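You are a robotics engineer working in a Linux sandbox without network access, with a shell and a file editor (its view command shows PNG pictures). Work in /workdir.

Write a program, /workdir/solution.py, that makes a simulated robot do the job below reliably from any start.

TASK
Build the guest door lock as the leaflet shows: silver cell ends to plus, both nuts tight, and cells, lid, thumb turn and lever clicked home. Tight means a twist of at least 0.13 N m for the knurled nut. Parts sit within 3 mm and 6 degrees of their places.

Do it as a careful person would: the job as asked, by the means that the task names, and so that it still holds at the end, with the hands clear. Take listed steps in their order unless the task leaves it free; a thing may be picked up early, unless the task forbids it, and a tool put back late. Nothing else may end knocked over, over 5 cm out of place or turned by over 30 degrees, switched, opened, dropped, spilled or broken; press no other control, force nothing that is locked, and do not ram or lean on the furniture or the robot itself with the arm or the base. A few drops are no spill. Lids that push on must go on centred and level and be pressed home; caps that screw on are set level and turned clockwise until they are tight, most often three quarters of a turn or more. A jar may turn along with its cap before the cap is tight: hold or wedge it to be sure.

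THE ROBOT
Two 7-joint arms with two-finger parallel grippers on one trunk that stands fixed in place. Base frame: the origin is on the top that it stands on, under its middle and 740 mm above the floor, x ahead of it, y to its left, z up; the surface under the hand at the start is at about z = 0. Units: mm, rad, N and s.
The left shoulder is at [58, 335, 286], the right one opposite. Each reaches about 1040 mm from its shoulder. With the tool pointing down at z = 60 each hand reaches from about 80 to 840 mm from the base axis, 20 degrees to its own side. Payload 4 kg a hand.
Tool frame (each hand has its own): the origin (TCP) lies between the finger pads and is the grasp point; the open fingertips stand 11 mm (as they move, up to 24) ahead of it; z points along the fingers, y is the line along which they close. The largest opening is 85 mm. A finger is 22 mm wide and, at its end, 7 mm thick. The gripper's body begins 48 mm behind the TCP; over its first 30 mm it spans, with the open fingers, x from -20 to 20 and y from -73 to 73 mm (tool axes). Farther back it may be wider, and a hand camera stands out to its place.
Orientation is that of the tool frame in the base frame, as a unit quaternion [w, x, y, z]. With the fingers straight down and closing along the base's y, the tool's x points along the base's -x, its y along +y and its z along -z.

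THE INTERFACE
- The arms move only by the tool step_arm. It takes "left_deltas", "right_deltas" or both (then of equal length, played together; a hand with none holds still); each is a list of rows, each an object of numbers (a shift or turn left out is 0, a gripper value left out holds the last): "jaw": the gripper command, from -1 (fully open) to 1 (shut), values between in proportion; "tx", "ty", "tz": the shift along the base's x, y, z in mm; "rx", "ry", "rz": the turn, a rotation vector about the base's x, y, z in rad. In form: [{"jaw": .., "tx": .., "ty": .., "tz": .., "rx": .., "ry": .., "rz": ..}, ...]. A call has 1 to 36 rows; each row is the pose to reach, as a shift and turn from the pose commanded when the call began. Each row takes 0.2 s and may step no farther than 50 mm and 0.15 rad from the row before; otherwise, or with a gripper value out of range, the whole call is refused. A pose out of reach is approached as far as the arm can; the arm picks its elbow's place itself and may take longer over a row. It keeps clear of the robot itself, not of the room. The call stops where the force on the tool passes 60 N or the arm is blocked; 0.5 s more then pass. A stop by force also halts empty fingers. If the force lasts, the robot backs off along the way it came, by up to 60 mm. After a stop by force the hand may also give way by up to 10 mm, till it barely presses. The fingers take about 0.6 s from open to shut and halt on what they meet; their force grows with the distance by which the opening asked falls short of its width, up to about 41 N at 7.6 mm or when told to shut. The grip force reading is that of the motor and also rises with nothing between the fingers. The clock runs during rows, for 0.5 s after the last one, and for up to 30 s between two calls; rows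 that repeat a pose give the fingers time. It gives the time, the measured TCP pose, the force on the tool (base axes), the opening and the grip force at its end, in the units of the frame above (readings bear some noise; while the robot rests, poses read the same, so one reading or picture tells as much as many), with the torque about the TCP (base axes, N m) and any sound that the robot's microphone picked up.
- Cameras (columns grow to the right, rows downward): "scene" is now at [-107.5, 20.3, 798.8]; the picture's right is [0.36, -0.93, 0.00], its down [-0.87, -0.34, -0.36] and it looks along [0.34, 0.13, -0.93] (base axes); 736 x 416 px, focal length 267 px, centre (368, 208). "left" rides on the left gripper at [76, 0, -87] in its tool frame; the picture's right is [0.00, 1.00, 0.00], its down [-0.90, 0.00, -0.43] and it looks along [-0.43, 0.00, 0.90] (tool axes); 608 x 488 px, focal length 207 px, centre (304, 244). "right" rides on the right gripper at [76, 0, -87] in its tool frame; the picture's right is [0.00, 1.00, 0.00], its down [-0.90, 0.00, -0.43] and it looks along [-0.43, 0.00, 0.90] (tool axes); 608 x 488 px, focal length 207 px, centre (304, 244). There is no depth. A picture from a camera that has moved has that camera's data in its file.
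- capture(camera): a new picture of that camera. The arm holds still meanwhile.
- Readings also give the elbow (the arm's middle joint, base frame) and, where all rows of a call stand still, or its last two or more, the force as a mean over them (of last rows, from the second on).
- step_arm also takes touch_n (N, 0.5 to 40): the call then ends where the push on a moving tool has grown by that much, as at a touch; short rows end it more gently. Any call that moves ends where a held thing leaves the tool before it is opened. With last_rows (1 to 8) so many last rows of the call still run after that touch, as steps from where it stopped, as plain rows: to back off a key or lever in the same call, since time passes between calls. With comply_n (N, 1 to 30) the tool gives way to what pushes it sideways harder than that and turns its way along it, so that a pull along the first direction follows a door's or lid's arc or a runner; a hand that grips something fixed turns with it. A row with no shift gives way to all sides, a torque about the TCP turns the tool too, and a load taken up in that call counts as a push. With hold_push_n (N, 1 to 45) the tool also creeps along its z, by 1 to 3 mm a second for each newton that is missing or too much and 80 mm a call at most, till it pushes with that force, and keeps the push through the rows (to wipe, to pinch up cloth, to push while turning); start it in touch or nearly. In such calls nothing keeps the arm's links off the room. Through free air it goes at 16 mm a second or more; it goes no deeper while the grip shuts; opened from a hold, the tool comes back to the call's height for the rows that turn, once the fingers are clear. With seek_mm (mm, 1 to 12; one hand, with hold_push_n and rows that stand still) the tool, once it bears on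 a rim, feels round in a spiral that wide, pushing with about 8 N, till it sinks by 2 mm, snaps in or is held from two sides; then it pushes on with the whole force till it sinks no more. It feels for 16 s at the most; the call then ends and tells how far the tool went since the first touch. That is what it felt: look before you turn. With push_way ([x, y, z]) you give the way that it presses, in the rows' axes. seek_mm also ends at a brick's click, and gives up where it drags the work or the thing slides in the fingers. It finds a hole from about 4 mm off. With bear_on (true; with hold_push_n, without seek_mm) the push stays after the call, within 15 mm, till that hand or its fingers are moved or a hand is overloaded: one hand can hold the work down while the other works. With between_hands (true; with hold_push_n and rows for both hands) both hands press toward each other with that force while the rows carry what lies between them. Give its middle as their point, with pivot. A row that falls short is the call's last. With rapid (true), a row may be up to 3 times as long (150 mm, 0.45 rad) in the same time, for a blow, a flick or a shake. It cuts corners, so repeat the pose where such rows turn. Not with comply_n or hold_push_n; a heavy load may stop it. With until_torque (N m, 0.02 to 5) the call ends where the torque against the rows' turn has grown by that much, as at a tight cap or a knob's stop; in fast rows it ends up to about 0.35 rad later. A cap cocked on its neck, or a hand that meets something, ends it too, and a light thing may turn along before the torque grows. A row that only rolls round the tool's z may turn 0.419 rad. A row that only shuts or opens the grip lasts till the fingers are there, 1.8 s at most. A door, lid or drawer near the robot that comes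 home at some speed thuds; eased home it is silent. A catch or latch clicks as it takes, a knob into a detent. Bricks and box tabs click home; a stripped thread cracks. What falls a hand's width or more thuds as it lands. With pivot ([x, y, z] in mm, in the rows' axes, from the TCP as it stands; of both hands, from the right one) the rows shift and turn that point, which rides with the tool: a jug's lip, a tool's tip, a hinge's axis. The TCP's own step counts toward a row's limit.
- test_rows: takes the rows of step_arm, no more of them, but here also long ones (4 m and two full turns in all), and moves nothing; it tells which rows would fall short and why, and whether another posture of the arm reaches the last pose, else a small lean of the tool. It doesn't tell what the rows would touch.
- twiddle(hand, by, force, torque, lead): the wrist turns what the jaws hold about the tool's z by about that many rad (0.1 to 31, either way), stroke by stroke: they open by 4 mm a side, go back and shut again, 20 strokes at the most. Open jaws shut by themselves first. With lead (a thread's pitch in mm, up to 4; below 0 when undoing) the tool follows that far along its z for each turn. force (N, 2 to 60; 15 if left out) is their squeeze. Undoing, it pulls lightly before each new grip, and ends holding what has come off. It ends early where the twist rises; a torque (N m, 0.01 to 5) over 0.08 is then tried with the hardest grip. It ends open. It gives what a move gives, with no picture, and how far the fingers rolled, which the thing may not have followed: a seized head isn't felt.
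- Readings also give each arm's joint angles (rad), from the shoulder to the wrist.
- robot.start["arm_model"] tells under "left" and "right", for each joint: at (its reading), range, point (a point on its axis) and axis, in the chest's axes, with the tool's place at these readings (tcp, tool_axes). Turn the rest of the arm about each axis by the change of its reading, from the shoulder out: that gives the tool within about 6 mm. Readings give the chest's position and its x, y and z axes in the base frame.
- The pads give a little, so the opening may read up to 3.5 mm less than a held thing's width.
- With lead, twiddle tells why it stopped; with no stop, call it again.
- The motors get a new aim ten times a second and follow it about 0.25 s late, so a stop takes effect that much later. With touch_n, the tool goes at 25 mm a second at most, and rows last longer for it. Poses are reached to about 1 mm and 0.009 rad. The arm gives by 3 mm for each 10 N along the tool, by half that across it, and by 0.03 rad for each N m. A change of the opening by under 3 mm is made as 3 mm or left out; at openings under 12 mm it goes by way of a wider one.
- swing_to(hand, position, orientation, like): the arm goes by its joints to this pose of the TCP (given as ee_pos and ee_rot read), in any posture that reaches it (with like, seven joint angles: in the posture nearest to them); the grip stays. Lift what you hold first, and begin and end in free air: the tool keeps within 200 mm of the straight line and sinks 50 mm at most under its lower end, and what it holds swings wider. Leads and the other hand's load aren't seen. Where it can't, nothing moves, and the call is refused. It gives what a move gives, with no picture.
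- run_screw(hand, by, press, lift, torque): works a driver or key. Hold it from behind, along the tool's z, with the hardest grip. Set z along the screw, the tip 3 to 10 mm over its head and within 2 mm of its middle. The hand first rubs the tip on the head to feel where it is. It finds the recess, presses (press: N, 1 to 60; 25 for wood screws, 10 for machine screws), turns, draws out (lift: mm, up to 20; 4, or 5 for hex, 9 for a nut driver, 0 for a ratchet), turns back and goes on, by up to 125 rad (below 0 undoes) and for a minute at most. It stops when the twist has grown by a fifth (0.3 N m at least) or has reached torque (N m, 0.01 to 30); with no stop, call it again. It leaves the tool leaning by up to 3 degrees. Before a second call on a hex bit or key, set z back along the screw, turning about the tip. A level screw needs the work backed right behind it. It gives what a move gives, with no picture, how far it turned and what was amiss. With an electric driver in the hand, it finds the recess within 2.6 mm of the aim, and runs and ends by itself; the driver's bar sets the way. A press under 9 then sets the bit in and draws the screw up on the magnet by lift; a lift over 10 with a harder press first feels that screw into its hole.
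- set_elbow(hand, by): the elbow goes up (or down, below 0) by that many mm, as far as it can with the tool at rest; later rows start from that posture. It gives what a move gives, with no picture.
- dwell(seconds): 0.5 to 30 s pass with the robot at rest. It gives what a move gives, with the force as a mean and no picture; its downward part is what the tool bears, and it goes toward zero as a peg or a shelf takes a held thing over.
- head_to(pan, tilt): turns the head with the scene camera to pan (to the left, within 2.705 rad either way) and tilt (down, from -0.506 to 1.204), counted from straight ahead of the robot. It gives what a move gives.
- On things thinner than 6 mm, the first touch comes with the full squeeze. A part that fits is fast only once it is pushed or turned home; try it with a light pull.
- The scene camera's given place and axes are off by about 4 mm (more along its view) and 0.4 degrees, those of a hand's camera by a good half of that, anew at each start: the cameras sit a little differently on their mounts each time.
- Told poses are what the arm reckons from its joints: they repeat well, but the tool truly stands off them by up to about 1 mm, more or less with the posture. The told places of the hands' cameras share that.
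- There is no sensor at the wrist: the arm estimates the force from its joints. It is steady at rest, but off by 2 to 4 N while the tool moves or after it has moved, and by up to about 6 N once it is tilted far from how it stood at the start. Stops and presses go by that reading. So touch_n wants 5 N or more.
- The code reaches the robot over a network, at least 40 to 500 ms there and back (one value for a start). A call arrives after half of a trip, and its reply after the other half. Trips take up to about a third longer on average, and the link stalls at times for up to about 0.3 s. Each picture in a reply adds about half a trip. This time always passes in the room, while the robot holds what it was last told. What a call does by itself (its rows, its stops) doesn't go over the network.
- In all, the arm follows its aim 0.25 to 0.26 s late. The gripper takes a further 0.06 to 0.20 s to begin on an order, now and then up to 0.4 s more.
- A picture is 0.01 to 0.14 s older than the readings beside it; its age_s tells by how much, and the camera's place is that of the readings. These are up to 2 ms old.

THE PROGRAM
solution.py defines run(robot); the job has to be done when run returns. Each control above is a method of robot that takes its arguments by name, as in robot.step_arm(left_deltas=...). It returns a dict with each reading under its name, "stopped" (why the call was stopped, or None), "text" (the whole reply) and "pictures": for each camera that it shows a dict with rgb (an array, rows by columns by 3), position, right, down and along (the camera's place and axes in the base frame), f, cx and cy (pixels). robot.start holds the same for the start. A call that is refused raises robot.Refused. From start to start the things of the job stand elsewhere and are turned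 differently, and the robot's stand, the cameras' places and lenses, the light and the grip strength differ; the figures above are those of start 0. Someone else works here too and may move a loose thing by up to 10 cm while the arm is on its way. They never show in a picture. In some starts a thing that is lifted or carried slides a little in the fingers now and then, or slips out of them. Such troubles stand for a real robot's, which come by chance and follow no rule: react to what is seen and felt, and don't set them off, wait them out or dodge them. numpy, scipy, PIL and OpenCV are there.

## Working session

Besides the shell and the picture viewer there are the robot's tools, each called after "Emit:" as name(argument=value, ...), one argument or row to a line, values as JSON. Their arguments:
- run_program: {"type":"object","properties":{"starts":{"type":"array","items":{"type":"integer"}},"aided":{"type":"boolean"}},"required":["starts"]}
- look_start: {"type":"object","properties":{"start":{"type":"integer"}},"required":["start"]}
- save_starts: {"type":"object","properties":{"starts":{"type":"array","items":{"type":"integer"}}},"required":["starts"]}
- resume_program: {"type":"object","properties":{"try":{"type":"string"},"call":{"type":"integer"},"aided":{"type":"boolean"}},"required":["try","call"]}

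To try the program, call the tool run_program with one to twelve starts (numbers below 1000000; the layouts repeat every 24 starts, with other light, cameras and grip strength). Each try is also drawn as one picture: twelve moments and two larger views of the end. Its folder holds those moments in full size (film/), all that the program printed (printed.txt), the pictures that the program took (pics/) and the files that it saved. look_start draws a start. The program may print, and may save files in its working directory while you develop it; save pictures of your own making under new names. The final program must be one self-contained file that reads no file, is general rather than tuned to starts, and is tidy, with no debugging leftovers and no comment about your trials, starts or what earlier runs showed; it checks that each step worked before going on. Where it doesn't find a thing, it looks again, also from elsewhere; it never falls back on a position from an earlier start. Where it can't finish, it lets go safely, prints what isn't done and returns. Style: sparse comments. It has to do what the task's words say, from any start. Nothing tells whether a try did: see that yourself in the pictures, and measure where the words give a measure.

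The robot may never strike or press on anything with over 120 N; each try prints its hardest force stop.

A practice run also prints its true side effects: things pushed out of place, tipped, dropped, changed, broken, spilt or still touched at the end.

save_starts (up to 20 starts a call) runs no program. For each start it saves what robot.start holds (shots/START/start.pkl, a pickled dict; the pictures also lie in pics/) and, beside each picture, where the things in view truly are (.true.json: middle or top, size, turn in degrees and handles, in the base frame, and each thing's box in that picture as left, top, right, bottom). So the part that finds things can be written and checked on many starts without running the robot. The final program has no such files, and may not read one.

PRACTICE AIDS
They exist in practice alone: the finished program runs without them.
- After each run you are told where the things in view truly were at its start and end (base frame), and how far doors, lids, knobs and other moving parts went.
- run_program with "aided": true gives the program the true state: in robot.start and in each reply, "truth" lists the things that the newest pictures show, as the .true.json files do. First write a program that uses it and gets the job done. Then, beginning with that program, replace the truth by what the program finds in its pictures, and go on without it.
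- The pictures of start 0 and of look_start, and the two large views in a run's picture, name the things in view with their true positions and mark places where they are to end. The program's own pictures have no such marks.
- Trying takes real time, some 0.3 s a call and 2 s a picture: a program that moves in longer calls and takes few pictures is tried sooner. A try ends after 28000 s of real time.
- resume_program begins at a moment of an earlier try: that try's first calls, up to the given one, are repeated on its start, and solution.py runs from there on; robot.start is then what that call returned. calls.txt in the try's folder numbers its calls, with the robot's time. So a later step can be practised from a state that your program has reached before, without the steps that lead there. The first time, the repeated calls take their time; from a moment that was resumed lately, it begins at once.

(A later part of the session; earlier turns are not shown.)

Emit:
run_program(
  starts=[36,37,38,39,40,41,42,43,44,45,46,47],
)

```text
start 36: the program ran to its end; ended at 1665 s after 552 calls; force stops 0; side effects: none; picture: runs/025_start36/film.png
truly, at the start (base frame, mm): spring cassette middle [318.0, 259.0, 7.0], turned -148.0 degrees; lock circuit board middle [95.0, 88.0, 7.0], turned 27.0 degrees; square spindle middle [390.0, 333.0, 41.0], turned -82.0 degrees; brass tailpiece middle [397.0, 284.0, 34.0], turned -82.0 degrees; cell holder middle [157.0, 430.0, 7.0], turned 169.0 degrees; lock cover middle [286.0, -254.0, 13.0], turned -110.0 degrees; lock cell middle [408.0, 578.0, 7.0], turned -106.0 degrees; lock cell middle [397.0, 157.0, 7.0], turned -39.0 degrees; lock cell middle [578.0, 448.0, 7.0], turned 19.0 degrees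; lock cell middle [71.0, 193.0, 7.0], turned -155.0 degrees; knurled nut middle [434.0, -314.0, 7.0], turned 5.0 degrees; knurled nut middle [100.0, -74.0, 7.0], turned -41.0 degrees; battery lid middle [439.0, -66.0, 13.0], turned 161.0 degrees; thumb turn middle [628.0, -156.0, 11.0], turned -36.0 degrees; door lever middle [589.0, -282.0, 11.0], turned -83.0 degrees; cell rest middle [340.0, 485.0, 5.0], turned -90.0 degrees
truly, at the end (base frame, mm): lock cover middle [295.0, 113.0, 74.0], turned -90.0 degrees; knurled nut middle [295.0, 190.0, 94.0], turned 41.0 degrees; knurled nut middle [295.0, 34.0, 94.0], turned -99.0 degrees; battery lid middle [295.0, -42.0, 74.0], turned -90.0 degrees; thumb turn middle [295.0, 108.0, 98.0], turned 90.0 degrees; door lever middle [346.0, 152.0, 110.0], turned -90.0 degrees
The lock is built.
real 2064 s, cpu 205 s, 293 MB

start 37: the program ran to its end; ended at 1476 s after 516 calls; force stops 0; side effects: none; picture: runs/025_start37/film.png
truly, at the start (base frame, mm): spring cassette middle [361.0, 192.0, 7.0], turned -29.0 degrees; lock circuit board middle [342.0, 616.0, 7.0], turned 7.0 degrees; square spindle middle [430.0, 475.0, 41.0], turned -69.0 degrees; brass tailpiece middle [448.0, 428.0, 34.0], turned -69.0 degrees; cell holder middle [313.0, 354.0, 7.0], turned -167.0 degrees; lock cover middle [272.0, -116.0, 13.0], turned 3.0 degrees; lock cell middle [6.0, 242.0, 7.0], turned -127.0 degrees; lock cell middle [183.0, 519.0, 7.0], turned -124.0 degrees; lock cell middle [177.0, 314.0, 7.0], turned -66.0 degrees; lock cell middle [316.0, 428.0, 7.0], turned -173.0 degrees; knurled nut middle [329.0, -320.0, 7.0], turned -49.0 degrees; knurled nut middle [144.0, -273.0, 7.0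], turned 11.0 degrees; battery lid middle [342.0, -433.0, 13.0], turned 92.0 degrees; thumb turn middle [150.0, -196.0, 11.0], turned 33.0 degrees; door lever middle [370.0, 11.0, 11.0], turned -112.0 degrees; leaflet middle [634.0, 110.0, 133.0], turned -98.0 degrees
truly, at the end (base frame, mm): square spindle middle [245.0, 202.0, 80.0], turned -90.0 degrees; cell holder middle [245.0, 10.0, 72.0], turned -90.0 degrees; lock cover middle [245.0, 163.0, 74.0], turned -90.0 degrees; lock cell middle [257.0, -21.0, 76.0], turned -90.0 degrees; lock cell middle [234.0, 34.0, 76.0], turned -92.0 degrees; lock cell middle [234.0, -21.0, 76.0], turned -90.0 degrees; lock cell middle [257.0, 34.0, 76.0], turned -89.0 degrees; knurled nut middle [245.0, 240.0, 94.0], turned -16.0 degrees; knurled nut middle [242.0, 60.0, 89.0], turned -114.0 degrees; battery lid middle [342.0, -433.0, 13.0], turned 92.0 degrees; thumb turn middle [150.0, -196.0, 11.0], turned 33.0 degrees; door lever middle [370.0, 11.0, 11.0], turned -112.0 degrees
Stopped: the nut is not to be found. Not fitted: nut, lid, thumb turn, lever
real 1923 s, cpu 212 s, 329 MB

start 38: the program ran to its end; ended at 1702 s after 511 calls; force stops 0; side effects: none; picture: runs/025_start38/film.png
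truly, at the start (base frame, mm): spring cassette middle [276.0, -99.0, 7.0], turned 19.0 degrees; lock circuit board middle [113.0, -40.0, 7.0], turned -110.0 degrees; square spindle middle [495.0, 32.0, 41.0], turned -85.0 degrees; brass tailpiece middle [499.0, -18.0, 34.0], turned -85.0 degrees; cell holder middle [293.0, 16.0, 7.0], turned 5.0 degrees; lock cover middle [201.0, -645.0, 13.0], turned -13.0 degrees; lock cell middle [60.0, 133.0, 7.0], turned -12.0 degrees; lock cell middle [147.0, 127.0, 7.0], turned 134.0 degrees; lock cell middle [420.0, -113.0, 7.0], turned 72.0 degrees; lock cell middle [183.0, -91.0, 7.0], turned 136.0 degrees; knurled nut middle [289.0, -563.0, 7.0], turned -75.0 degrees; battery lid middle [120.0, -774.0, 13.0], turned -138.0 degrees; door lever middle [414.0, -242.0, 11.0], turned -27.0 degrees; lever rest middle [445.0, -550.0, 20.0], turned -180.0 degrees; spindle block middle [499.0, -18.0, 13.0], turned -85.0 degrees; leaflet middle [649.0, -218.0, 133.0], turned -89.0 degrees
truly, at the end (base frame, mm): lock cover middle [245.0, -237.0, 74.0], turned -90.0 degrees; knurled nut middle [245.0, -316.0, 94.0], turned -75.0 degrees; knurled nut middle [245.0, -160.0, 94.0], turned -15.0 degrees; battery lid middle [245.0, -392.0, 74.0], turned -90.0 degrees; thumb turn middle [245.0, -242.0, 98.0], turned 90.0 degrees; door lever middle [296.0, -198.0, 110.0], turned -90.0 degrees
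The lock is built.
real 2191 s, cpu 303 s, 304 MB

start 39: the program ran to its end; ended at 1635 s after 508 calls; force stops 0; side effects: none; picture: runs/025_start39/film.png
truly, at the start (base frame, mm): spring cassette middle [469.0, 404.0, 7.0], turned 94.0 degrees; lock circuit board middle [510.0, 79.0, 7.0], turned 107.0 degrees; square spindle middle [470.0, 311.0, 41.0], turned -63.0 degrees; brass tailpiece middle [493.0, 266.0, 34.0], turned -63.0 degrees; cell holder middle [187.0, 309.0, 7.0], turned 83.0 degrees; lock cover middle [360.0, -307.0, 13.0], turned -29.0 degrees; lock cell middle [238.0, 162.0, 7.0], turned 50.0 degrees; lock cell middle [315.0, 254.0, 7.0], turned 10.0 degrees; lock cell middle [312.0, 322.0, 7.0], turned 123.0 degrees; lock cell middle [342.0, 486.0, 7.0], turned -86.0 degrees; knurled nut middle [141.0, -438.0, 7.0], turned -99.0 degrees; knurled nut middle [581.0, -253.0, 7.0], turned 38.0 degrees; battery lid middle [118.0, -118.0, 13.0], turned -91.0 degrees; thumb turn middle [442.0, -430.0, 11.0], turned 5.0 degrees; door lever middle [494.0, -139.0, 11.0], turned -62.0 degrees; cell rest middle [340.0, 385.0, 5.0], turned -90.0 degrees
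truly, at the end (base frame, mm): lock cover middle [295.0, 13.0, 74.0], turned -90.0 degrees; knurled nut middle [295.0, -66.0, 94.0], turned -110.0 degrees; knurled nut middle [295.0, 90.0, 94.0], turned 76.0 degrees; battery lid middle [295.0, -142.0, 74.0], turned -90.0 degrees; thumb turn middle [295.0, 8.0, 98.0], turned 90.0 degrees; door lever middle [346.0, 51.0, 110.0], turned -91.0 degrees
The lock is built.
real 2101 s, cpu 200 s, 292 MB

start 40: the program ran to its end; ended at 1795 s after 541 calls; force stops 0; side effects: none; picture: runs/025_start40/film.png
truly, at the start (base frame, mm): spring cassette middle [318.0, 451.0, 7.0], turned -149.0 degrees; lock circuit board middle [363.0, 184.0, 7.0], turned -61.0 degrees; square spindle middle [455.0, 234.0, 41.0], turned -96.0 degrees; brass tailpiece middle [449.0, 184.0, 34.0], turned -96.0 degrees; cell holder middle [329.0, 262.0, 7.0], turned -2.0 degrees; lock cover middle [252.0, -386.0, 13.0], turned 179.0 degrees; lock cell middle [168.0, 318.0, 7.0], turned -131.0 degrees; lock cell middle [455.0, 517.0, 7.0], turned -43.0 degrees; lock cell middle [74.0, 111.0, 7.0], turned 117.0 degrees; lock cell middle [509.0, 387.0, 7.0], turned 109.0 degrees; knurled nut middle [510.0, -170.0, 7.0], turned 116.0 degrees; knurled nut middle [190.0, -317.0, 7.0], turned 86.0 degrees; battery lid middle [392.0, -511.0, 13.0], turned -156.0 degrees; thumb turn middle [394.0, -372.0, 11.0], turned -171.0 degrees; door lever middle [427.0, -49.0, 11.0], turned 110.0 degrees; spindle block middle [449.0, 184.0, 13.0], turned -96.0 degrees
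truly, at the end (base frame, mm): lock cover middle [295.0, 13.0, 74.0], turned -90.0 degrees; knurled nut middle [295.0, 90.0, 94.0], turned 125.0 degrees; knurled nut middle [295.0, -66.0, 94.0], turned 89.0 degrees; battery lid middle [295.0, -142.0, 74.0], turned -90.0 degrees; thumb turn middle [295.0, 8.0, 98.0], turned -90.0 degrees; door lever middle [346.0, 52.0, 110.0], turned -90.0 degrees
The lock is built.
real 2164 s, cpu 200 s, 342 MB

start 41: the program ran to its end; ended at 1515 s after 462 calls; force stops 0; side effects: none; picture: runs/025_start41/film.png
truly, at the start (base frame, mm): spring cassette middle [111.0, 96.0, 7.0], turned 8.0 degrees; lock circuit board middle [289.0, 133.0, 7.0], turned -175.0 degrees; square spindle middle [475.0, 192.0, 41.0], turned -95.0 degrees; brass tailpiece middle [470.0, 142.0, 34.0], turned -95.0 degrees; cell holder middle [195.0, 265.0, 7.0], turned -76.0 degrees; lock cover middle [308.0, -391.0, 13.0], turned -3.0 degrees; lock cell middle [357.0, 75.0, 7.0], turned 19.0 degrees; lock cell middle [382.0, 211.0, 7.0], turned -7.0 degrees; lock cell middle [207.0, 129.0, 7.0], turned -113.0 degrees; lock cell middle [525.0, 263.0, 7.0], turned -55.0 degrees; knurled nut middle [193.0, -601.0, 7.0], turned 55.0 degrees; knurled nut middle [660.0, -334.0, 7.0], turned 58.0 degrees; battery lid middle [319.0, -502.0, 13.0], turned -10.0 degrees; thumb turn middle [429.0, -508.0, 11.0], turned -144.0 degrees; door lever middle [108.0, -492.0, 11.0], turned -162.0 degrees; leaflet middle [635.0, -49.0, 133.0], turned -94.0 degrees
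truly, at the end (base frame, mm): lock cover middle [295.0, -87.0, 74.0], turned -90.0 degrees; knurled nut middle [295.0, -10.0, 94.0], turned 152.0 degrees; knurled nut middle [295.0, -166.0, 94.0], turned 66.0 degrees; battery lid middle [295.0, -242.0, 74.0], turned -90.0 degrees; thumb turn middle [295.0, -92.0, 98.0], turned -90.0 degrees; door lever middle [346.0, -49.0, 110.0], turned -91.0 degrees
The lock is built.
real 1913 s, cpu 154 s, 308 MB

start 42: the program ran to its end; ended at 1381 s after 454 calls; force stops 0; side effects: none; picture: runs/025_start42/film.png
truly, at the start (base frame, mm): spring cassette middle [208.0, -163.0, 7.0], turned -1.0 degrees; lock circuit board middle [208.0, 96.0, 7.0], turned -145.0 degrees; square spindle middle [467.0, 176.0, 41.0], turned -88.0 degrees; brass tailpiece middle [469.0, 126.0, 34.0], turned -88.0 degrees; cell holder middle [365.0, 127.0, 7.0], turned 102.0 degrees; lock cover middle [343.0, -401.0, 13.0], turned 3.0 degrees; lock cell middle [298.0, 78.0, 7.0], turned -106.0 degrees; lock cell middle [375.0, 372.0, 7.0], turned 20.0 degrees; lock cell middle [121.0, 202.0, 7.0], turned 50.0 degrees; lock cell middle [585.0, 258.0, 7.0], turned -147.0 degrees; knurled nut middle [257.0, -484.0, 7.0], turned 110.0 degrees; knurled nut middle [292.0, -525.0, 7.0], turned -108.0 degrees; battery lid middle [486.0, -246.0, 13.0], turned 146.0 degrees; thumb turn middle [626.0, -531.0, 11.0], turned 131.0 degrees; door lever middle [464.0, -93.0, 11.0], turned -19.0 degrees; leaflet middle [687.0, -178.0, 133.0], turned -89.0 degrees
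truly, at the end (base frame, mm): spring cassette middle [295.0, -48.0, 72.0], turned 90.0 degrees; square spindle middle [295.0, -48.0, 80.0], turned -90.0 degrees; lock cover middle [295.0, -86.0, 74.0], turned -90.0 degrees; knurled nut middle [295.0, -166.0, 94.0], turned 143.0 degrees; knurled nut middle [295.0, -10.0, 94.0], turned -45.0 degrees; battery lid middle [295.0, -242.0, 74.0], turned -90.0 degrees; thumb turn middle [295.0, -92.0, 98.0], turned -90.0 degrees; door lever middle [346.0, -48.0, 110.0], turned -90.0 degrees
The lock is built.
real 1929 s, cpu 156 s, 342 MB

start 43: the program ran to its end; ended at 1363 s after 447 calls; force stops 0; side effects: none; picture: runs/025_start43/film.png
truly, at the start (base frame, mm): spring cassette middle [298.0, 403.0, 7.0], turned -158.0 degrees; lock circuit board middle [165.0, -139.0, 7.0], turned 30.0 degrees; square spindle middle [530.0, 184.0, 41.0], turned -80.0 degrees; brass tailpiece middle [538.0, 135.0, 34.0], turned -80.0 degrees; cell holder middle [423.0, 99.0, 7.0], turned 148.0 degrees; lock cover middle [283.0, -408.0, 13.0], turned -169.0 degrees; lock cell middle [348.0, 202.0, 7.0], turned -128.0 degrees; lock cell middle [209.0, 58.0, 7.0], turned -85.0 degrees; lock cell middle [73.0, 166.0, 7.0], turned -17.0 degrees; lock cell middle [418.0, -3.0, 7.0], turned 142.0 degrees; knurled nut middle [383.0, -532.0, 7.0], turned -95.0 degrees; knurled nut middle [406.0, -349.0, 7.0], turned -34.0 degrees; battery lid middle [158.0, -581.0, 13.0], turned 79.0 degrees; thumb turn middle [307.0, -546.0, 11.0], turned 25.0 degrees; door lever middle [524.0, -547.0, 11.0], turned -19.0 degrees; spindle block middle [538.0, 135.0, 13.0], turned -80.0 degrees
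truly, at the end (base frame, mm): lock cover middle [295.0, -87.0, 74.0], turned -90.0 degrees; knurled nut middle [295.0, -10.0, 94.0], turned -32.0 degrees; knurled nut middle [295.0, -166.0, 94.0], turned -27.0 degrees; battery lid middle [295.0, -242.0, 74.0], turned -90.0 degrees; thumb turn middle [295.0, -92.0, 98.0], turned 90.0 degrees; door lever middle [346.0, -48.0, 110.0], turned -90.0 degrees
The lock is built.
real 1896 s, cpu 150 s, 345 MB

start 44: the program ran to its end; ended at 1627 s after 515 calls; force stops 0; side effects: none; picture: runs/025_start44/film.png
truly, at the start (base frame, mm): spring cassette middle [125.0, -98.0, 7.0], turned -97.0 degrees; lock circuit board middle [400.0, -383.0, 7.0], turned 142.0 degrees; square spindle middle [369.0, -121.0, 41.0], turned -52.0 degrees; brass tailpiece middle [400.0, -161.0, 34.0], turned -52.0 degrees; cell holder middle [226.0, -91.0, 7.0], turned -38.0 degrees; lock cover middle [360.0, -612.0, 13.0], turned -2.0 degrees; lock cell middle [232.0, 47.0, 7.0], turned -101.0 degrees; lock cell middle [646.0, -4.0, 7.0], turned -153.0 degrees; lock cell middle [543.0, 57.0, 7.0], turned -111.0 degrees; lock cell middle [525.0, -194.0, 7.0], turned 61.0 degrees; knurled nut middle [437.0, -726.0, 7.0], turned 72.0 degrees; knurled nut middle [317.0, -698.0, 7.0], turned 147.0 degrees; battery lid middle [157.0, -585.0, 13.0], turned 156.0 degrees; thumb turn middle [256.0, -706.0, 11.0], turned -4.0 degrees; door lever middle [492.0, -339.0, 11.0], turned 105.0 degrees; spindle block middle [400.0, -161.0, 13.0], turned -52.0 degrees
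truly, at the end (base frame, mm): lock cover middle [295.0, -286.0, 74.0], turned -90.0 degrees; knurled nut middle [295.0, -366.0, 94.0], turned 81.0 degrees; knurled nut middle [295.0, -210.0, 94.0], turned -143.0 degrees; battery lid middle [295.0, -442.0, 74.0], turned -90.0 degrees; thumb turn middle [295.0, -292.0, 98.0], turned 90.0 degrees; door lever middle [346.0, -249.0, 110.0], turned -91.0 degrees
The lock is built.
real 2040 s, cpu 167 s, 348 MB

start 45: the program ran to its end; ended at 1431 s after 455 calls; force stops 0; side effects: none; picture: runs/025_start45/film.png
truly, at the start (base frame, mm): spring cassette middle [110.0, 163.0, 7.0], turned -119.0 degrees; lock circuit board middle [385.0, 112.0, 7.0], turned 103.0 degrees; square spindle middle [441.0, 331.0, 41.0], turned -113.0 degrees; brass tailpiece middle [421.0, 285.0, 34.0], turned -113.0 degrees; cell holder middle [192.0, 347.0, 7.0], turned 137.0 degrees; lock cover middle [279.0, -318.0, 13.0], turned -96.0 degrees; lock cell middle [390.0, 466.0, 14.0], turned 89.0 degrees; lock cell middle [288.0, 208.0, 7.0], turned -44.0 degrees; lock cell middle [450.0, 104.0, 7.0], turned -78.0 degrees; lock cell middle [299.0, 591.0, 7.0], turned 10.0 degrees; knurled nut middle [344.0, -139.0, 7.0], turned 134.0 degrees; knurled nut middle [359.0, -380.0, 7.0], turned 12.0 degrees; thumb turn middle [403.0, -371.0, 11.0], turned 72.0 degrees; door lever middle [465.0, -88.0, 11.0], turned -99.0 degrees; cell rest middle [358.0, 468.0, 5.0], turned -95.0 degrees; leaflet middle [637.0, 13.0, 133.0], turned -86.0 degrees
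truly, at the end (base frame, mm): lock cover middle [245.0, 63.0, 74.0], turned -90.0 degrees; knurled nut middle [245.0, -16.0, 94.0], turned 141.0 degrees; knurled nut middle [245.0, 140.0, 94.0], turned 73.0 degrees; battery lid middle [245.0, -92.0, 74.0], turned -90.0 degrees; thumb turn middle [245.0, 58.0, 98.0], turned 90.0 degrees; door lever middle [296.0, 102.0, 110.0], turned -90.0 degrees
The lock is built.
real 1921 s, cpu 191 s, 336 MB

start 46: the program ran to its end; ended at 1649 s after 515 calls; force stops 0; side effects: none; picture: runs/025_start46/film.png
truly, at the start (base frame, mm): spring cassette middle [193.0, -191.0, 7.0], turned 34.0 degrees; lock circuit board middle [214.0, 203.0, 7.0], turned 41.0 degrees; square spindle middle [507.0, 56.0, 41.0], turned -128.0 degrees; brass tailpiece middle [476.0, 17.0, 34.0], turned -128.0 degrees; cell holder middle [61.0, 120.0, 7.0], turned -63.0 degrees; lock cover middle [167.0, -480.0, 13.0], turned -29.0 degrees; lock cell middle [199.0, 19.0, 7.0], turned 80.0 degrees; lock cell middle [407.0, -98.0, 7.0], turned -84.0 degrees; lock cell middle [375.0, 10.0, 7.0], turned 42.0 degrees; lock cell middle [300.0, -33.0, 7.0], turned -155.0 degrees; knurled nut middle [345.0, -622.0, 7.0], turned 95.0 degrees; knurled nut middle [310.0, -728.0, 7.0], turned 146.0 degrees; battery lid middle [478.0, -257.0, 13.0], turned -59.0 degrees; thumb turn middle [476.0, -609.0, 11.0], turned 2.0 degrees; door lever middle [640.0, -479.0, 11.0], turned 8.0 degrees; lever rest middle [495.0, -500.0, 20.0], turned 180.0 degrees
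truly, at the end (base frame, mm): lock cover middle [295.0, -187.0, 74.0], turned -90.0 degrees; knurled nut middle [295.0, -110.0, 94.0], turned 162.0 degrees; knurled nut middle [295.0, -266.0, 94.0], turned -146.0 degrees; battery lid middle [295.0, -342.0, 74.0], turned -90.0 degrees; thumb turn middle [295.0, -192.0, 98.0], turned 90.0 degrees; door lever middle [346.0, -149.0, 110.0], turned -91.0 degrees
The lock is built.
real 2162 s, cpu 256 s, 350 MB

start 47: the program ran to its end; ended at 1505 s after 456 calls; force stops 0; side effects: none; picture: runs/025_start47/film.png
truly, at the start (base frame, mm): spring cassette middle [470.0, 105.0, 7.0], turned 27.0 degrees; lock circuit board middle [266.0, 186.0, 7.0], turned -109.0 degrees; square spindle middle [489.0, 334.0, 41.0], turned -96.0 degrees; brass tailpiece middle [484.0, 284.0, 34.0], turned -96.0 degrees; cell holder middle [376.0, 502.0, 7.0], turned 143.0 degrees; lock cover middle [326.0, -276.0, 13.0], turned -5.0 degrees; lock cell middle [391.0, 116.0, 7.0], turned -85.0 degrees; lock cell middle [161.0, 252.0, 7.0], turned 41.0 degrees; lock cell middle [191.0, 105.0, 7.0], turned -120.0 degrees; lock cell middle [171.0, 354.0, 7.0], turned -143.0 degrees; knurled nut middle [585.0, -274.0, 7.0], turned 4.0 degrees; knurled nut middle [339.0, -446.0, 7.0], turned 40.0 degrees; battery lid middle [232.0, -487.0, 13.0], turned 20.0 degrees; thumb turn middle [149.0, -172.0, 11.0], turned 132.0 degrees; door lever middle [451.0, -81.0, 11.0], turned 98.0 degrees; lever rest middle [495.0, -300.0, 20.0], turned 180.0 degrees
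truly, at the end (base frame, mm): square spindle middle [295.0, 52.0, 80.0], turned 180.0 degrees; lock cover middle [295.0, 14.0, 74.0], turned -90.0 degrees; knurled nut middle [295.0, 90.0, 94.0], turned 35.0 degrees; knurled nut middle [295.0, -66.0, 94.0], turned 109.0 degrees; battery lid middle [295.0, -142.0, 74.0], turned -90.0 degrees; thumb turn middle [295.0, 8.0, 98.0], turned 90.0 degrees; door lever middle [346.0, 52.0, 110.0], turned -90.0 degrees
The lock is built.
real 2088 s, cpu 225 s, 350 MB
```

```bash
cd /workdir; ls; wc -l src/*.py; ls runs | tail -15; grep -n '^##' runs/025_start37/trace.txt | tail -60
```

```text
__pycache__
dev
old
pics
runs
shots
solution.py
src
start0
    80 src/a_geom.py
   158 src/b_shape.py
    24 src/c2_grip.py
   120 src/c_models.py
   208 src/d_view.py
   183 src/e_find.py
   281 src/g_arm.py
   209 src/h_plan.py
   165 src/k_bench.py
   326 src/m_search.py
   383 src/p_job.py
  2137 total
024_start21
024_start22
024_start23
025_start36
025_start37
025_start38
025_start39
025_start40
025_start41
025_start42
025_start43
025_start44
025_start45
025_start46
025_start47
301:##   confirm cell 1.48 [0.9  0.59 0.01] [ 0.4  -1.2  -0.05  0.01] [1.4] 
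304:##   at [ 0.22 -0.1   0.34  0.    0.   -0.  ]
310:##   in hand [-0.31 -0.11  0.12  0.01  0.08  0.31] [0.72, 0.72] 
315:##   cell [0.12 0.14 6.99]
323:##   seated [-0.7   0.24  5.29 -0.   -3.7   0.16] support 0.67 
329:##   click 30 -0.3 ['heard: snap']
331:## plan cell direct right 8.0 lean 0.00 0.00 28 [183.12 300.46  29.51] [233.82 -34.22 106.08] 
336:##   confirm cell 1.35 [0.68 0.7  0.03] [-2.07 -0.11 -0.01  0.02] [1.34] 
339:##   at [ 0.16  0.61  0.3  -0.    0.    0.  ]
345:##   in hand [ 0.02  0.12  0.33 -0.02  0.01  0.16] [0.59, 0.63] 
350:##   cell [-0.37  0.38  6.39]
358:##   seated [ 0.16 -0.22  6.58 -0.   -2.9  -0.18] support 0.82 
364:##   click 30 -0.4 ['heard: snap']
366:## plan cover direct left 11.7 lean 0.00 0.00 70 [ 339.42 -112.64   27.91] [244.91  94.67  88.53] 
372:##   confirm cover 1.66 [0.96 0.75 0.05] [-0.2   0.19  0.07 -0.  ] [1.65] 
375:##   at [ 0.51 -0.58  0.28 -0.   -0.   -0.  ]
381:##   in hand [-0.9   0.02  0.26 -0.03 -0.07 -0.19] [0.57, 0.65] 
388:##   heights [ 0.48 -2.02] [0.07 1.12] [-0.2  1.6 -0.7]
396:##   seated [-0.36 -0.01  1.01 -0.34 -0.06  0.25] support 0.84 
397:## plan nut direct right 2.1 lean 0.00 0.00 31.6 [ 329.5  -319.34   27.04] [245.01 240.07 113.22] 
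403:##   confirm nut 1.22 [0.82 0.4  0.  ] [ 0.14 -0.08 -0.01  0.  ] [1.22] 
406:##   at [ 0.02 -0.48 -0.16 -0.01 -0.    0.  ]
412:##   in hand [-0.04 -0.05 -0.18  0.01  0.01  0.  ] [0.44, 0.44] 
417:##   heights [5.92 5.52] [-0.1  -0.18] [-1.7  0.7  2.2]
419:##     joints [ 1.19  0.86 -0.13  1.16  0.12  1.14 -0.78] [182.  -36.1 561.1] 5.201
421:##     joints [ 1.2   0.86 -0.13  1.16  0.12  1.14 -0.78] [182.  -36.1 561.1]
423:##     joints [ 1.44  0.87  0.37  1.17 -0.3   1.16 -2.57] [109.1 -11.  556. ] 10.402
425:##     joints [ 1.36  0.86  0.21  1.17 -0.17  1.14 -2.65] [133.  -19.1 560. ]
427:##     joints [ 1.29  0.85  0.07  1.17 -0.05  1.13 -1.64] [152.9 -26.9 563.2] 15.602999999999998
429:##     joints [ 1.29  0.85  0.07  1.17 -0.05  1.13 -1.64] [152.9 -26.9 563.2]
431:##     joints [ 1.19  0.87 -0.16  1.16  0.14  1.14 -0.69] [185.9 -36.1 559. ] 20.804
433:##     joints [ 1.19  0.87 -0.16  1.16  0.14  1.14 -0.69] [185.9 -36.1 559. ]
435:##     joints [ 1.42  0.88  0.35  1.16 -0.28  1.17 -2.49] [112.9 -10.  554. ] 26.005
437:##     joints [ 1.32  0.86  0.13  1.15 -0.1   1.15 -2.6 ] [144.  -20.9 558.9]
439:##     joints [ 1.27  0.87  0.03  1.15 -0.01  1.15 -1.58] [158.9 -24.9 558.7] 31.206
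441:##     joints [ 1.27  0.87  0.03  1.15 -0.01  1.15 -1.58] [158.9 -24.9 558.7]
443:##     joints [ 1.17  0.88 -0.19  1.13  0.17  1.16 -0.62] [191.  -32.9 553.9] 36.407
445:##     joints [ 1.17  0.88 -0.19  1.13  0.17  1.16 -0.62] [191.  -32.9 553.9]
447:##     joints [ 1.34  0.87  0.16  1.15 -0.12  1.15 -1.89] [138. -18. 557.] 37.629
448:##   nut False the twist at the wrist rose to the torque asked for 37.629
451:## plan nut detour left 6.6 lean 0.26 0.26 31.6 [ 149.03 -270.44   27.82] [ 331.92 -242.5    28.58] 
457:##   confirm nut 1.29 [0.77 0.52 0.  ] [-0.27  0.09 -0.02 -0.  ] [1.29] 
460:##   at [-0.19  0.1  -0.46  0.   -0.    0.  ]
468:## plan nut direct left 1.1 lean 0.00 0.00 31.6 [ 337.5  -242.5    27.05] [244.9   83.97 113.22] 
473:##   confirm nut 1.4 [0.81 0.61 0.01] [ 0.41  0.46 -0.02  0.  ] [1.4] 
476:##   at [ 0.21  0.04 -0.17  0.    0.   -0.01]
480:##   in hand [-0.61 -0.06 -0.37  0.    0.    0.  ] [0.56, 0.49] 
484:##   heights [5.84 4.34] [ 0.43 -0.77] [ 1.1 -0.6 -2.1]
486:##     joints [ 0.25  0.46 -0.88  2.2   0.54  0.72  0.6 ] [239.2 292.1 665.1] 2.094
487:##   nut False the grip shut on nothing 2.094
495:##   seated [ 8.76 -8.97 12.79 -0.16 -0.09 -0.04] support 0.18 
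496:## nut: it is not at its seat
497:## look near [253.66  75.   105.61]
506:## look all over nut
534:## look near [253.66  75.   105.61]
542:## look all over nut
582:## look near [253.66  75.   105.61]
590:## look all over nut
620:## look near [253.66  75.   105.61]
629:## Stopped: the nut is not to be found. Not fitted: nut, lid, thumb turn, lever
```

```bash
cd /workdir; cat src/m_search.py
```

```text
# ---------------------------------------------------------------- keeping track of things

SURE, LIKELY = 1.2, 0.7
GLANCES = np.array([0, 0.6, -0.6, 1.2, -1.2, 1.6, -1.6])
ASIDES = [0 * X] + [apply(turn(z=k * pi / 4), far * X) for far in (70, 140, 230) for k in (0, 1, -1, 2, -2, 3, -3, 4)]


def turned(thing, angle, axis=Z):
    """The thing, turned about one of its own axes."""
    centre = thing.shape.middle + [2.5 * (thing.kind == 'holder'), 0, 0]
    return Thing(thing.kind, thing.pose @ shift(*centre) @ turn(*angle * axis) @ shift(*-centre))


def best_of(thing, canvases):
    """The pictures that show most of a thing."""
    counts = np.array([len(canvas.gains(thing)[0]) for canvas in canvases])
    return [canvases[k] for k in np.argsort(-counts)[:4] if counts[k] >= counts.max() / 6]


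class Lookout(Bench):
    def canvases(self, views, *but):
        return [Canvas(view, self.things(*but)) for view in views]

    def base_of(self, thing):
        """What the thing stands in or on, if anything."""
        kind, place = STANDS.get(thing.kind, (None, None))
        return next((t for t in self.loose if t.kind == kind and abs(thing.pose[2, 2]) > 0.9
                     and t.gap(thing.skin) < 1), None)

    def riders(self, base):
        return [t for t in self.loose if self.base_of(t) is base]

    def forget(self, thing):
        for gone in [t for t in self.loose if t is thing] + self.riders(thing):
            self.loose.remove(gone)
            self.missing.append(gone)

    def note(self, thing):
        self.missing.remove(thing)
        self.loose.append(thing)
        near = norm(GROUND - thing.middle, axis=2) < thing.shape.radius + 20
        if self.clutter[near].max(initial=0) < thing.shape.radius + 15:
            self.clutter[near] = 0

    def match(self, thing, canvases, *but):
        """How well the pictures bear a thing out, up to 2."""
        views = [canvas.view for canvas in canvases]
        edges = edge_support(thing, views, self.things(thing, *but))
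        thing.dbg = colour_match(thing, canvases), edges, strangeness(thing, canvases)  # dbg
        if thing.kind in STANDS and abs(thing.pose[2, 2]) > 0.9:
            return 3 * edges
        wrong_side = (thing.kind in PRINTED and abs(thing.pose[2, 2]) > 0.9
                      and has_print(thing, views) != (thing.pose[2, 2] > 0))
        return colour_match(thing, canvases) + edges - strangeness(thing, canvases) - 0.5 * wrong_side

    def orient(self, thing, canvases):
        """Turns a thing whose ends differ the way that the pictures show. Tells whether it was otherwise."""
        count = {'board': 4, 'holder': 2, 'cell': 2, 'cover': 2, 'lid': 2}.get(thing.kind, 1)
        if count == 1:
            return False
        options = [turned(thing, 2 * pi * k / count) for k in range(count)]
        scores = np.array([self.match(t, canvases, thing) for t in options])
        if thing.kind == 'lid':
            scores += [3 * lettering(t, [canvas.view for canvas in canvases]) for t in options]
        if thing.kind == 'holder':
            scores += [red_tab(t, canvases) for t in options]
        thing.margin = np.diff(np.sort(scores)[-2:])[0]  # dbg
        scores[0] += 0.003
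        thing.pose = options[scores.argmax()].pose
        return scores.argmax() > 0

    def examine(self, thing, canvases, give=0.0):
        """Fits a lying thing to the pictures that show most of it. Its height may be off by give."""
        def fitted(pose):
            thing.pose = pose
            fit([thing], views, others, [play(thing, frame, (5, 5, 0.2 + give), (tilt, tilt, 0.2))], (4, 3, 2, 1.5))
            return self.match(thing, canvases), thing.pose

        canvases = best_of(thing, canvases)
        views, others = [canvas.view for canvas in canvases], self.things(thing)
        first, frame, tilt = thing.pose, shift(*thing.middle), give / thing.shape.radius
        span = max(8, thing.shape.radius / 6)
        poses = sweep(thing, views, others, frame, (span, span, 0, 0, 0, min(0.2, span / thing.shape.radius)))[:3]
        merits = [colour_match(Thing(thing.kind, pose), canvases) - 0.05 * rank for rank, pose in enumerate(poses)]
        thing.pose = max(fitted(first), fitted(poses[np.argmax(merits)]), key=lambda pair: pair[0])[1]
        if self.orient(thing, canvases) or give:
            fitted(thing.pose)
        if thing.kind == 'cell':
            thing.pose = turned(thing, -np.arctan2(*thing.pose[2, 1:3]), X).pose
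        thing.pose = raised(thing.pose, max(0, -0.5 - thing.skin[:, 2].min()))
        return self.match(thing, canvases)

    def floor_under(self, points):
        """The heights of what lies under the points."""
        eye = points.mean(0) + 1e6 * UP
        rays = (points - eye) / norm(points - eye, axis=1)[:, None]
        far = eye[2] / -rays[:, 2]
        for thing in self.things():
            met, reach, *_ = thing.cast(eye, rays, far)
            far[met] = reach
        return eye[2] + far * rays[:, 2]

    def resting(self, kind, pose):
        """The poses in which a thing might come to rest there, each with how far its height is in doubt."""
        points = apply(pose, SHAPES[kind].skin)
        floor, centre = self.floor_under(points), points.mean(0)
        levels = np.unique(np.percentile(floor, (10, 70), method='nearest').round())
        found = [(raised(pose, level - points[:, 2].min()), 0) for level in levels]
        if 1 < np.ptp(floor) < SHAPES[kind].radius / 2:
            x, y, _ = (points - centre).T
            rise, *tilts = linprog([1, 2, 2, 2, 2], -np.c_[np.ones(len(x)), y, -x, -y, x], points[:, 2] - floor,
                                   bounds=[(None, None)] + [(0, 0.3)] * 4).x
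            tilt = turn(tilts[0] - tilts[2], tilts[1] - tilts[3])
            found.append((shift(*centre + rise * UP) @ tilt @ shift(*-centre) @ pose, 2))
        return found

    def sightings(self, kind, canvases, ground, fresh):
        """Where a thing seems to be, as (match, thing), best first. While fresh, things lie as they were laid out."""
        base, place = STANDS.get(kind, (None, None))
        stands = [Thing(kind, t.pose @ same @ place) for t in self.loose if t.kind == base for same in alike(base)]
        found = [(self.match(t, best_of(t, canvases)), t) for t in stands]
        ups = RESTS[kind][:(kind not in PINS) + (kind == 'lever') if fresh else None]
        count = 2 + 2 * sum(t.kind == kind for t in self.missing)
        seeds = sorted([s for up in ups for s in likely_poses(kind, up, canvases, ground, count)], key=lambda s: -s[0])
        for score, seed in seeds[:count + len(ups)]:
            centre = apply(seed, SHAPES[kind].middle)
            if score < max(0.0, 0.3 * seeds[0][0]) or self.fixtures[cells_of(centre[None])]:
                continue
            doubt = 0.08 * (not fresh and seed[2, :3] @ ups[0] < 0.9)
            spins = 10 if SHAPES[kind].radius < 25 and abs(seed[2, 2]) < 0.9 else 1
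            for yaw in np.linspace(0, 2 * pi, spins, False):
                for pose, give in self.resting(kind, flat(*centre, yaw) @ shift(*-centre) @ seed):
                    guess = Thing(kind, pose)
                    found.append((self.examine(guess, canvases, give) - 0.03 * give - doubt, guess))
        found.sort(key=lambda pair: -pair[0])
        self.log.append((kind, fresh, [(q, t, 0) for q, t in found]))  # dbg
        return [(match, t) for k, (match, t) in enumerate(found) if all(t.gap(u.skin) > 0 for _, u in found[:k])]

    def ground(self, centre, reach):
        """A grid of points around a centre, on top of what is known to lie there."""
        axes = [np.arange(c - r, c + r, 3.0) for c, r in zip(centre[:2], np.broadcast_to(reach, 2))]
        plan = np.stack(np.meshgrid(*axes, indexing='ij'), -1)
        heights = minimum_filter(self.relief(), 5) * (self.clutter == 0)
        return np.dstack([plan, heights[cells_of(plan.reshape(-1, 2))].reshape(plan.shape[:2])])

    def search(self, canvases, centre, reach, fresh=False):
        """Finds what is missing within reach of a point, the sure and large things first. Returns the doubtful."""
        while canvases:
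            ground, kinds = self.ground(centre, reach), [t.kind for t in self.missing]
            seen = {kind: self.sightings(kind, canvases, ground, fresh) for kind in dict.fromkeys(kinds)}
            pool = [pair for kind, found in seen.items() for pair in found[:kinds.count(kind)] if pair[0] > LIKELY]
            if not pool:
                return seen
            least, taken = min(SURE, max(match for match, _ in pool) - 0.15), []
            for match, guess in sorted(pool, key=lambda pair: -pair[1].shape.radius):
                if match > least and all(t.gap(guess.skin) > 3 for t in taken):
                    thing = next(t for t in self.missing if t.kind == guess.kind)
                    thing.pose = guess.pose
                    thing.dbg, thing.margin = guess.dbg, getattr(guess, 'margin', 9)  # dbg
                    self.note(thing)
                    taken.append(thing)
            for canvas in canvases:
                canvas.paint(*taken)
        return {}

    def map_clutter(self, canvases):
        """Marks the ground that nothing known explains. Returns the large patches of it, with what lies behind them."""
        points = GROUND.reshape(-1, 3)
        odd, weights = np.zeros(len(points)), np.full(len(points), 0.01)
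        for canvas in canvases:
            seen, at, weight = canvas.locate(points)
            odd[seen] += weight * (1 - canvas.explained[at])
            weights[seen] += weight
        odd = cv2.morphologyEx(np.uint8(odd > 0.6 * weights).reshape(CELLS), cv2.MORPH_OPEN, np.ones((3, 3)))
        _, labels, stats, _ = cv2.connectedComponentsWithStats(odd)
        large = np.uint8(odd * (stats[labels, cv2.CC_STAT_AREA] > 600))
        centre, size = ((self.middle[:2] - CORNER) / CELL)[::-1], CELLS[::-1]
        behind = np.maximum.accumulate(cv2.warpPolar(large, (300, 720), centre, 300, cv2.WARP_FILL_OUTLIERS), 1)
        behind = cv2.warpPolar(behind, size, centre, 300, cv2.WARP_INVERSE_MAP | cv2.WARP_FILL_OUTLIERS)
        self.clutter = CELL * distance_transform_edt(odd | behind)
        return (large | behind) > 0

    def overview(self, pan=0.0):
        for arm in self.arms:
            arm.park()
        self.robot.head_to(pan=pan, tilt=1.1)
        return View(self.robot.capture(camera='scene')['pictures']['scene'], self)

    def find_door(self):
        for pan in (0.0, -0.5, 0.5):
            view = self.overview(pan)
            canvases, found = self.canvases([view]), []
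            for (_, pose), flip in itertools.product(likely_poses('door', Z, canvases, GROUND + 25 * UP, 2), (0, pi)):
                door = Thing('door', raised(pose, -25) @ turn(z=flip))
                sweep(door, [view], [], door.pose, (20, 20, 0, 0, 0, 0.08))
                fit([door], [view], [], [play(door, door.pose, (10, 10, 0.1), (0, 0, 0.1))])
                found.append((colour_match(door, canvases) + edge_support(door, [view], []), door))
            match, door = max(found, key=lambda pair: pair[0])
            if match > 1:
                self.door = door
                return view
        raise Trouble('the door is not to be seen')

    def view_door(self, arm):
        """Poses for pictures of the door at four turns of the hand."""
        door, tools = self.door, []
        for quarter, wanted in enumerate((40, -110, -70, 80)):
            yaw = yaw_of(door.pose) + quarter * pi / 2
            for x in sorted(np.arange(-180, 181, 20), key=lambda x: abs(x - wanted)):
                tool = self.viewpoint([arm], *apply(door.pose, (x, 0, 0))[:2], 150, (yaw, yaw + 0.5, yaw - 0.5))[1]
                if tool is not None:
                    tools.append(tool)
                    break
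        return tools

    def calibrate(self, views):
        """Finds the door, and where the cameras truly sit on the hands."""
        door, hands = self.door, [v.hand for v in views]
        plays = lambda: ([play(door, door.pose, (10, 10, 0.3), (0, 0, 0.05))]
                         + [play(arm.camera, MOUNT, (2, 2, 3), 0.004) for arm in self.arms])
        sweep(door, views, [], door.pose, (18, 18, 0, 0, 0, 0.04), 19)
        for _ in range(3):
            fit([door] + hands, views, [], plays(), (8, 6, 5, 4))
        fit([door] + hands, views, [], plays() + [play(hand, hand.pose, 0.4, 0.001) for hand in hands])
        print('door', door.pose[:3, 3], np.degrees(yaw_of(door.pose)), edge_support(door, views, []), *[untwist(inv(MOUNT) @ arm.camera.pose) * [1, 1, 1, 1e3, 1e3, 1e3] for arm in self.arms])  # dbg

    def pictures(self, stops):
        """Pictures from these (arm, tool pose) pairs, as far as they can be reached."""
        views, stops = [], [(arm, tool) for arm, tool in stops if arm]
        for arm, tool in sorted(stops, key=lambda s: (s[0].parked, s[0].sign, s[0].posture(aloft(s[1]), s[1])[0][6])):
            with contextlib.suppress(Trouble):
                views.append(self.look_from(arm, tool))
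        return views

    def tour(self, spots, z):
        """Stops for pictures of spots, given from the door. The hand looks at the far ones from beyond them."""
        return [self.viewpoint(self.arms, *self.middle[:2] + (x, y), z, pi * (x > 0) + GLANCES) for x, y in spots]

    def survey(self):
        overview = self.find_door()
        stops = self.tour(itertools.product((190, -120), (-460, -230, 230, 460)), 230)
        stops += [(arm, tool) for arm in self.arms for tool in self.view_door(arm)]
        self.map_clutter(self.canvases([overview]))
        views = self.pictures(stops)
        self.calibrate(views)
        for _ in range(2):
            rests = [t for t in self.loose if t.kind == 'rest']
            for thing in [t for t in self.loose if t.kind in GRIPS and any(rest.gap(t.skin) < 3 for rest in rests)]:
                self.forget(thing)
            self.search(self.canvases(views), self.middle + (40, 0, 0), (350, 650), fresh=True)
        self.fixtures = self.map_clutter(self.canvases(views + [overview]))
        print('missing', [t.kind for t in self.missing], 'weak', [(t.kind, round(float(sum(t.dbg[:2]) - t.dbg[2]), 2)) for t in self.loose if sum(t.dbg[:2]) - t.dbg[2] < 0.9 and t.kind not in STANDS])  # dbg

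    def close_ups(self, point, z, yaw):
        """Pictures of a point from two sides, with the hand over it and at that height where it can be."""
        at_hand, stops = [arm for arm in self.arms if not arm.parked], []
        points = point + 10 * np.array([0 * X, X, Y, -X, -Y])
        points[:, 2] = self.floor_under(points) + 6
        for yaws in (yaw + GLANCES, yaw + pi + GLANCES):
            tries = itertools.product(ASIDES, (at_hand, self.arms), (z, z + 45, TRAVEL_Z))
            found = (self.viewpoint(arms, *(point + aside)[:2], height, yaws, points) for aside, arms, height in tries)
            stops.append(next((stop for stop in found if stop[0]), (None, None)))
        return self.pictures(stops)

    def look_round(self, point):
        """Searches near a point, and takes a closer look at what it finds."""
        trace('look near', point)  # dbg
        before, views = list(self.loose), self.close_ups(point, 170, 0)
        self.search(self.canvases(views), point, 170)
        for thing in [t for t in self.loose if t not in before and t.kind in GRIPS and not self.base_of(t)]:
            trace('  found', thing.kind, thing.middle, 'up', thing.pose[2, :3], np.array(thing.dbg), SPY.off(thing))  # dbg
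            self.forget(thing)
            views += self.close_ups(thing.middle, thing.skin[:, 2].max() + 70, pi / 2)
            self.search(self.canvases(views), thing.middle, 40 + thing.shape.radius)
            for t in self.loose[-1:]: trace('  closer', t.kind, t.middle, 'up', t.pose[2, :3], np.array(t.dbg), SPY.off(t))  # dbg

    def look_for(self, thing):
        self.forget(thing)
        self.look_round(thing.middle)

    def hunt(self, kind):
        """The loose things of a kind. Failing any, it looks all over the bench."""
        known = lambda: [t for t in self.loose if t.kind == kind]
        for offset, z in ((0, 210), (60, 170), (-60, 170)):
            if known():
                break
            trace('look all over', kind)  # dbg
            spots = itertools.product((170 + offset / 2, -140 + offset), np.linspace(-480, 480, 5) + offset)
            canvases = self.canvases(self.pictures(self.tour(spots, z)))
            doubtful = [t for _, t in self.search(canvases, self.middle, (400, 700)).get(kind, [])[:2]]
            for lead in known() + doubtful + [t for t in self.missing if t.kind == kind and t.pose is not None]:
                if lead in self.loose or not known():
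                    self.look_for(lead)
        if not known():
            raise Gone(f'the {kind} is not to be found')
        return known()

    def confirm(self, part, view):
        """Fits a part to a close picture, and looks for neighbours that have gone. Tells whether all is as it was."""
        canvas, = self.canvases([view])
        gone = [t for t in self.loose if canvas.lacks(t)]
        for thing in gone:
            trace('gone', thing.kind, thing.middle)  # dbg
            self.forget(thing)
        if gone:
            self.search(self.canvases([view]), part.middle, 250)
            return False
        base = self.base_of(part) or part
        first, riders = base.pose, self.riders(base)
        self.forget(base)
        canvases = self.canvases([view])
        match = self.examine(base, canvases)
        others = self.sightings(base.kind, canvases, self.ground(base.middle, 130), False)
        trace('  confirm', base.kind, round(float(match), 2), np.array(base.dbg), untwist(inv(first) @ base.pose)[[0, 1, 2, 5]], [round(float(q), 2) for q, _ in others[:2]], SPY.off(base))  # dbg
        if others and others[0][0] > max(match + 0.2, LIKELY + 0.1):
            match, base.pose = others[0][0], others[0][1].pose
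        if max(match, edge_support(base, [view], self.things())) < LIKELY / 2:
            raise Lost(part, 'it is not where it was')
        self.note(base)
        for rider in riders:
            rider.pose = base.pose @ inv(first) @ rider.pose
            self.note(rider)
        if base is not part and self.match(part, canvases) < 0.4:
            raise Lost(part, 'it is not where it was')
        return norm((base.pose - first)[:3, 3]) < 5 and angle_between(base.pose, first) < 0.25
```

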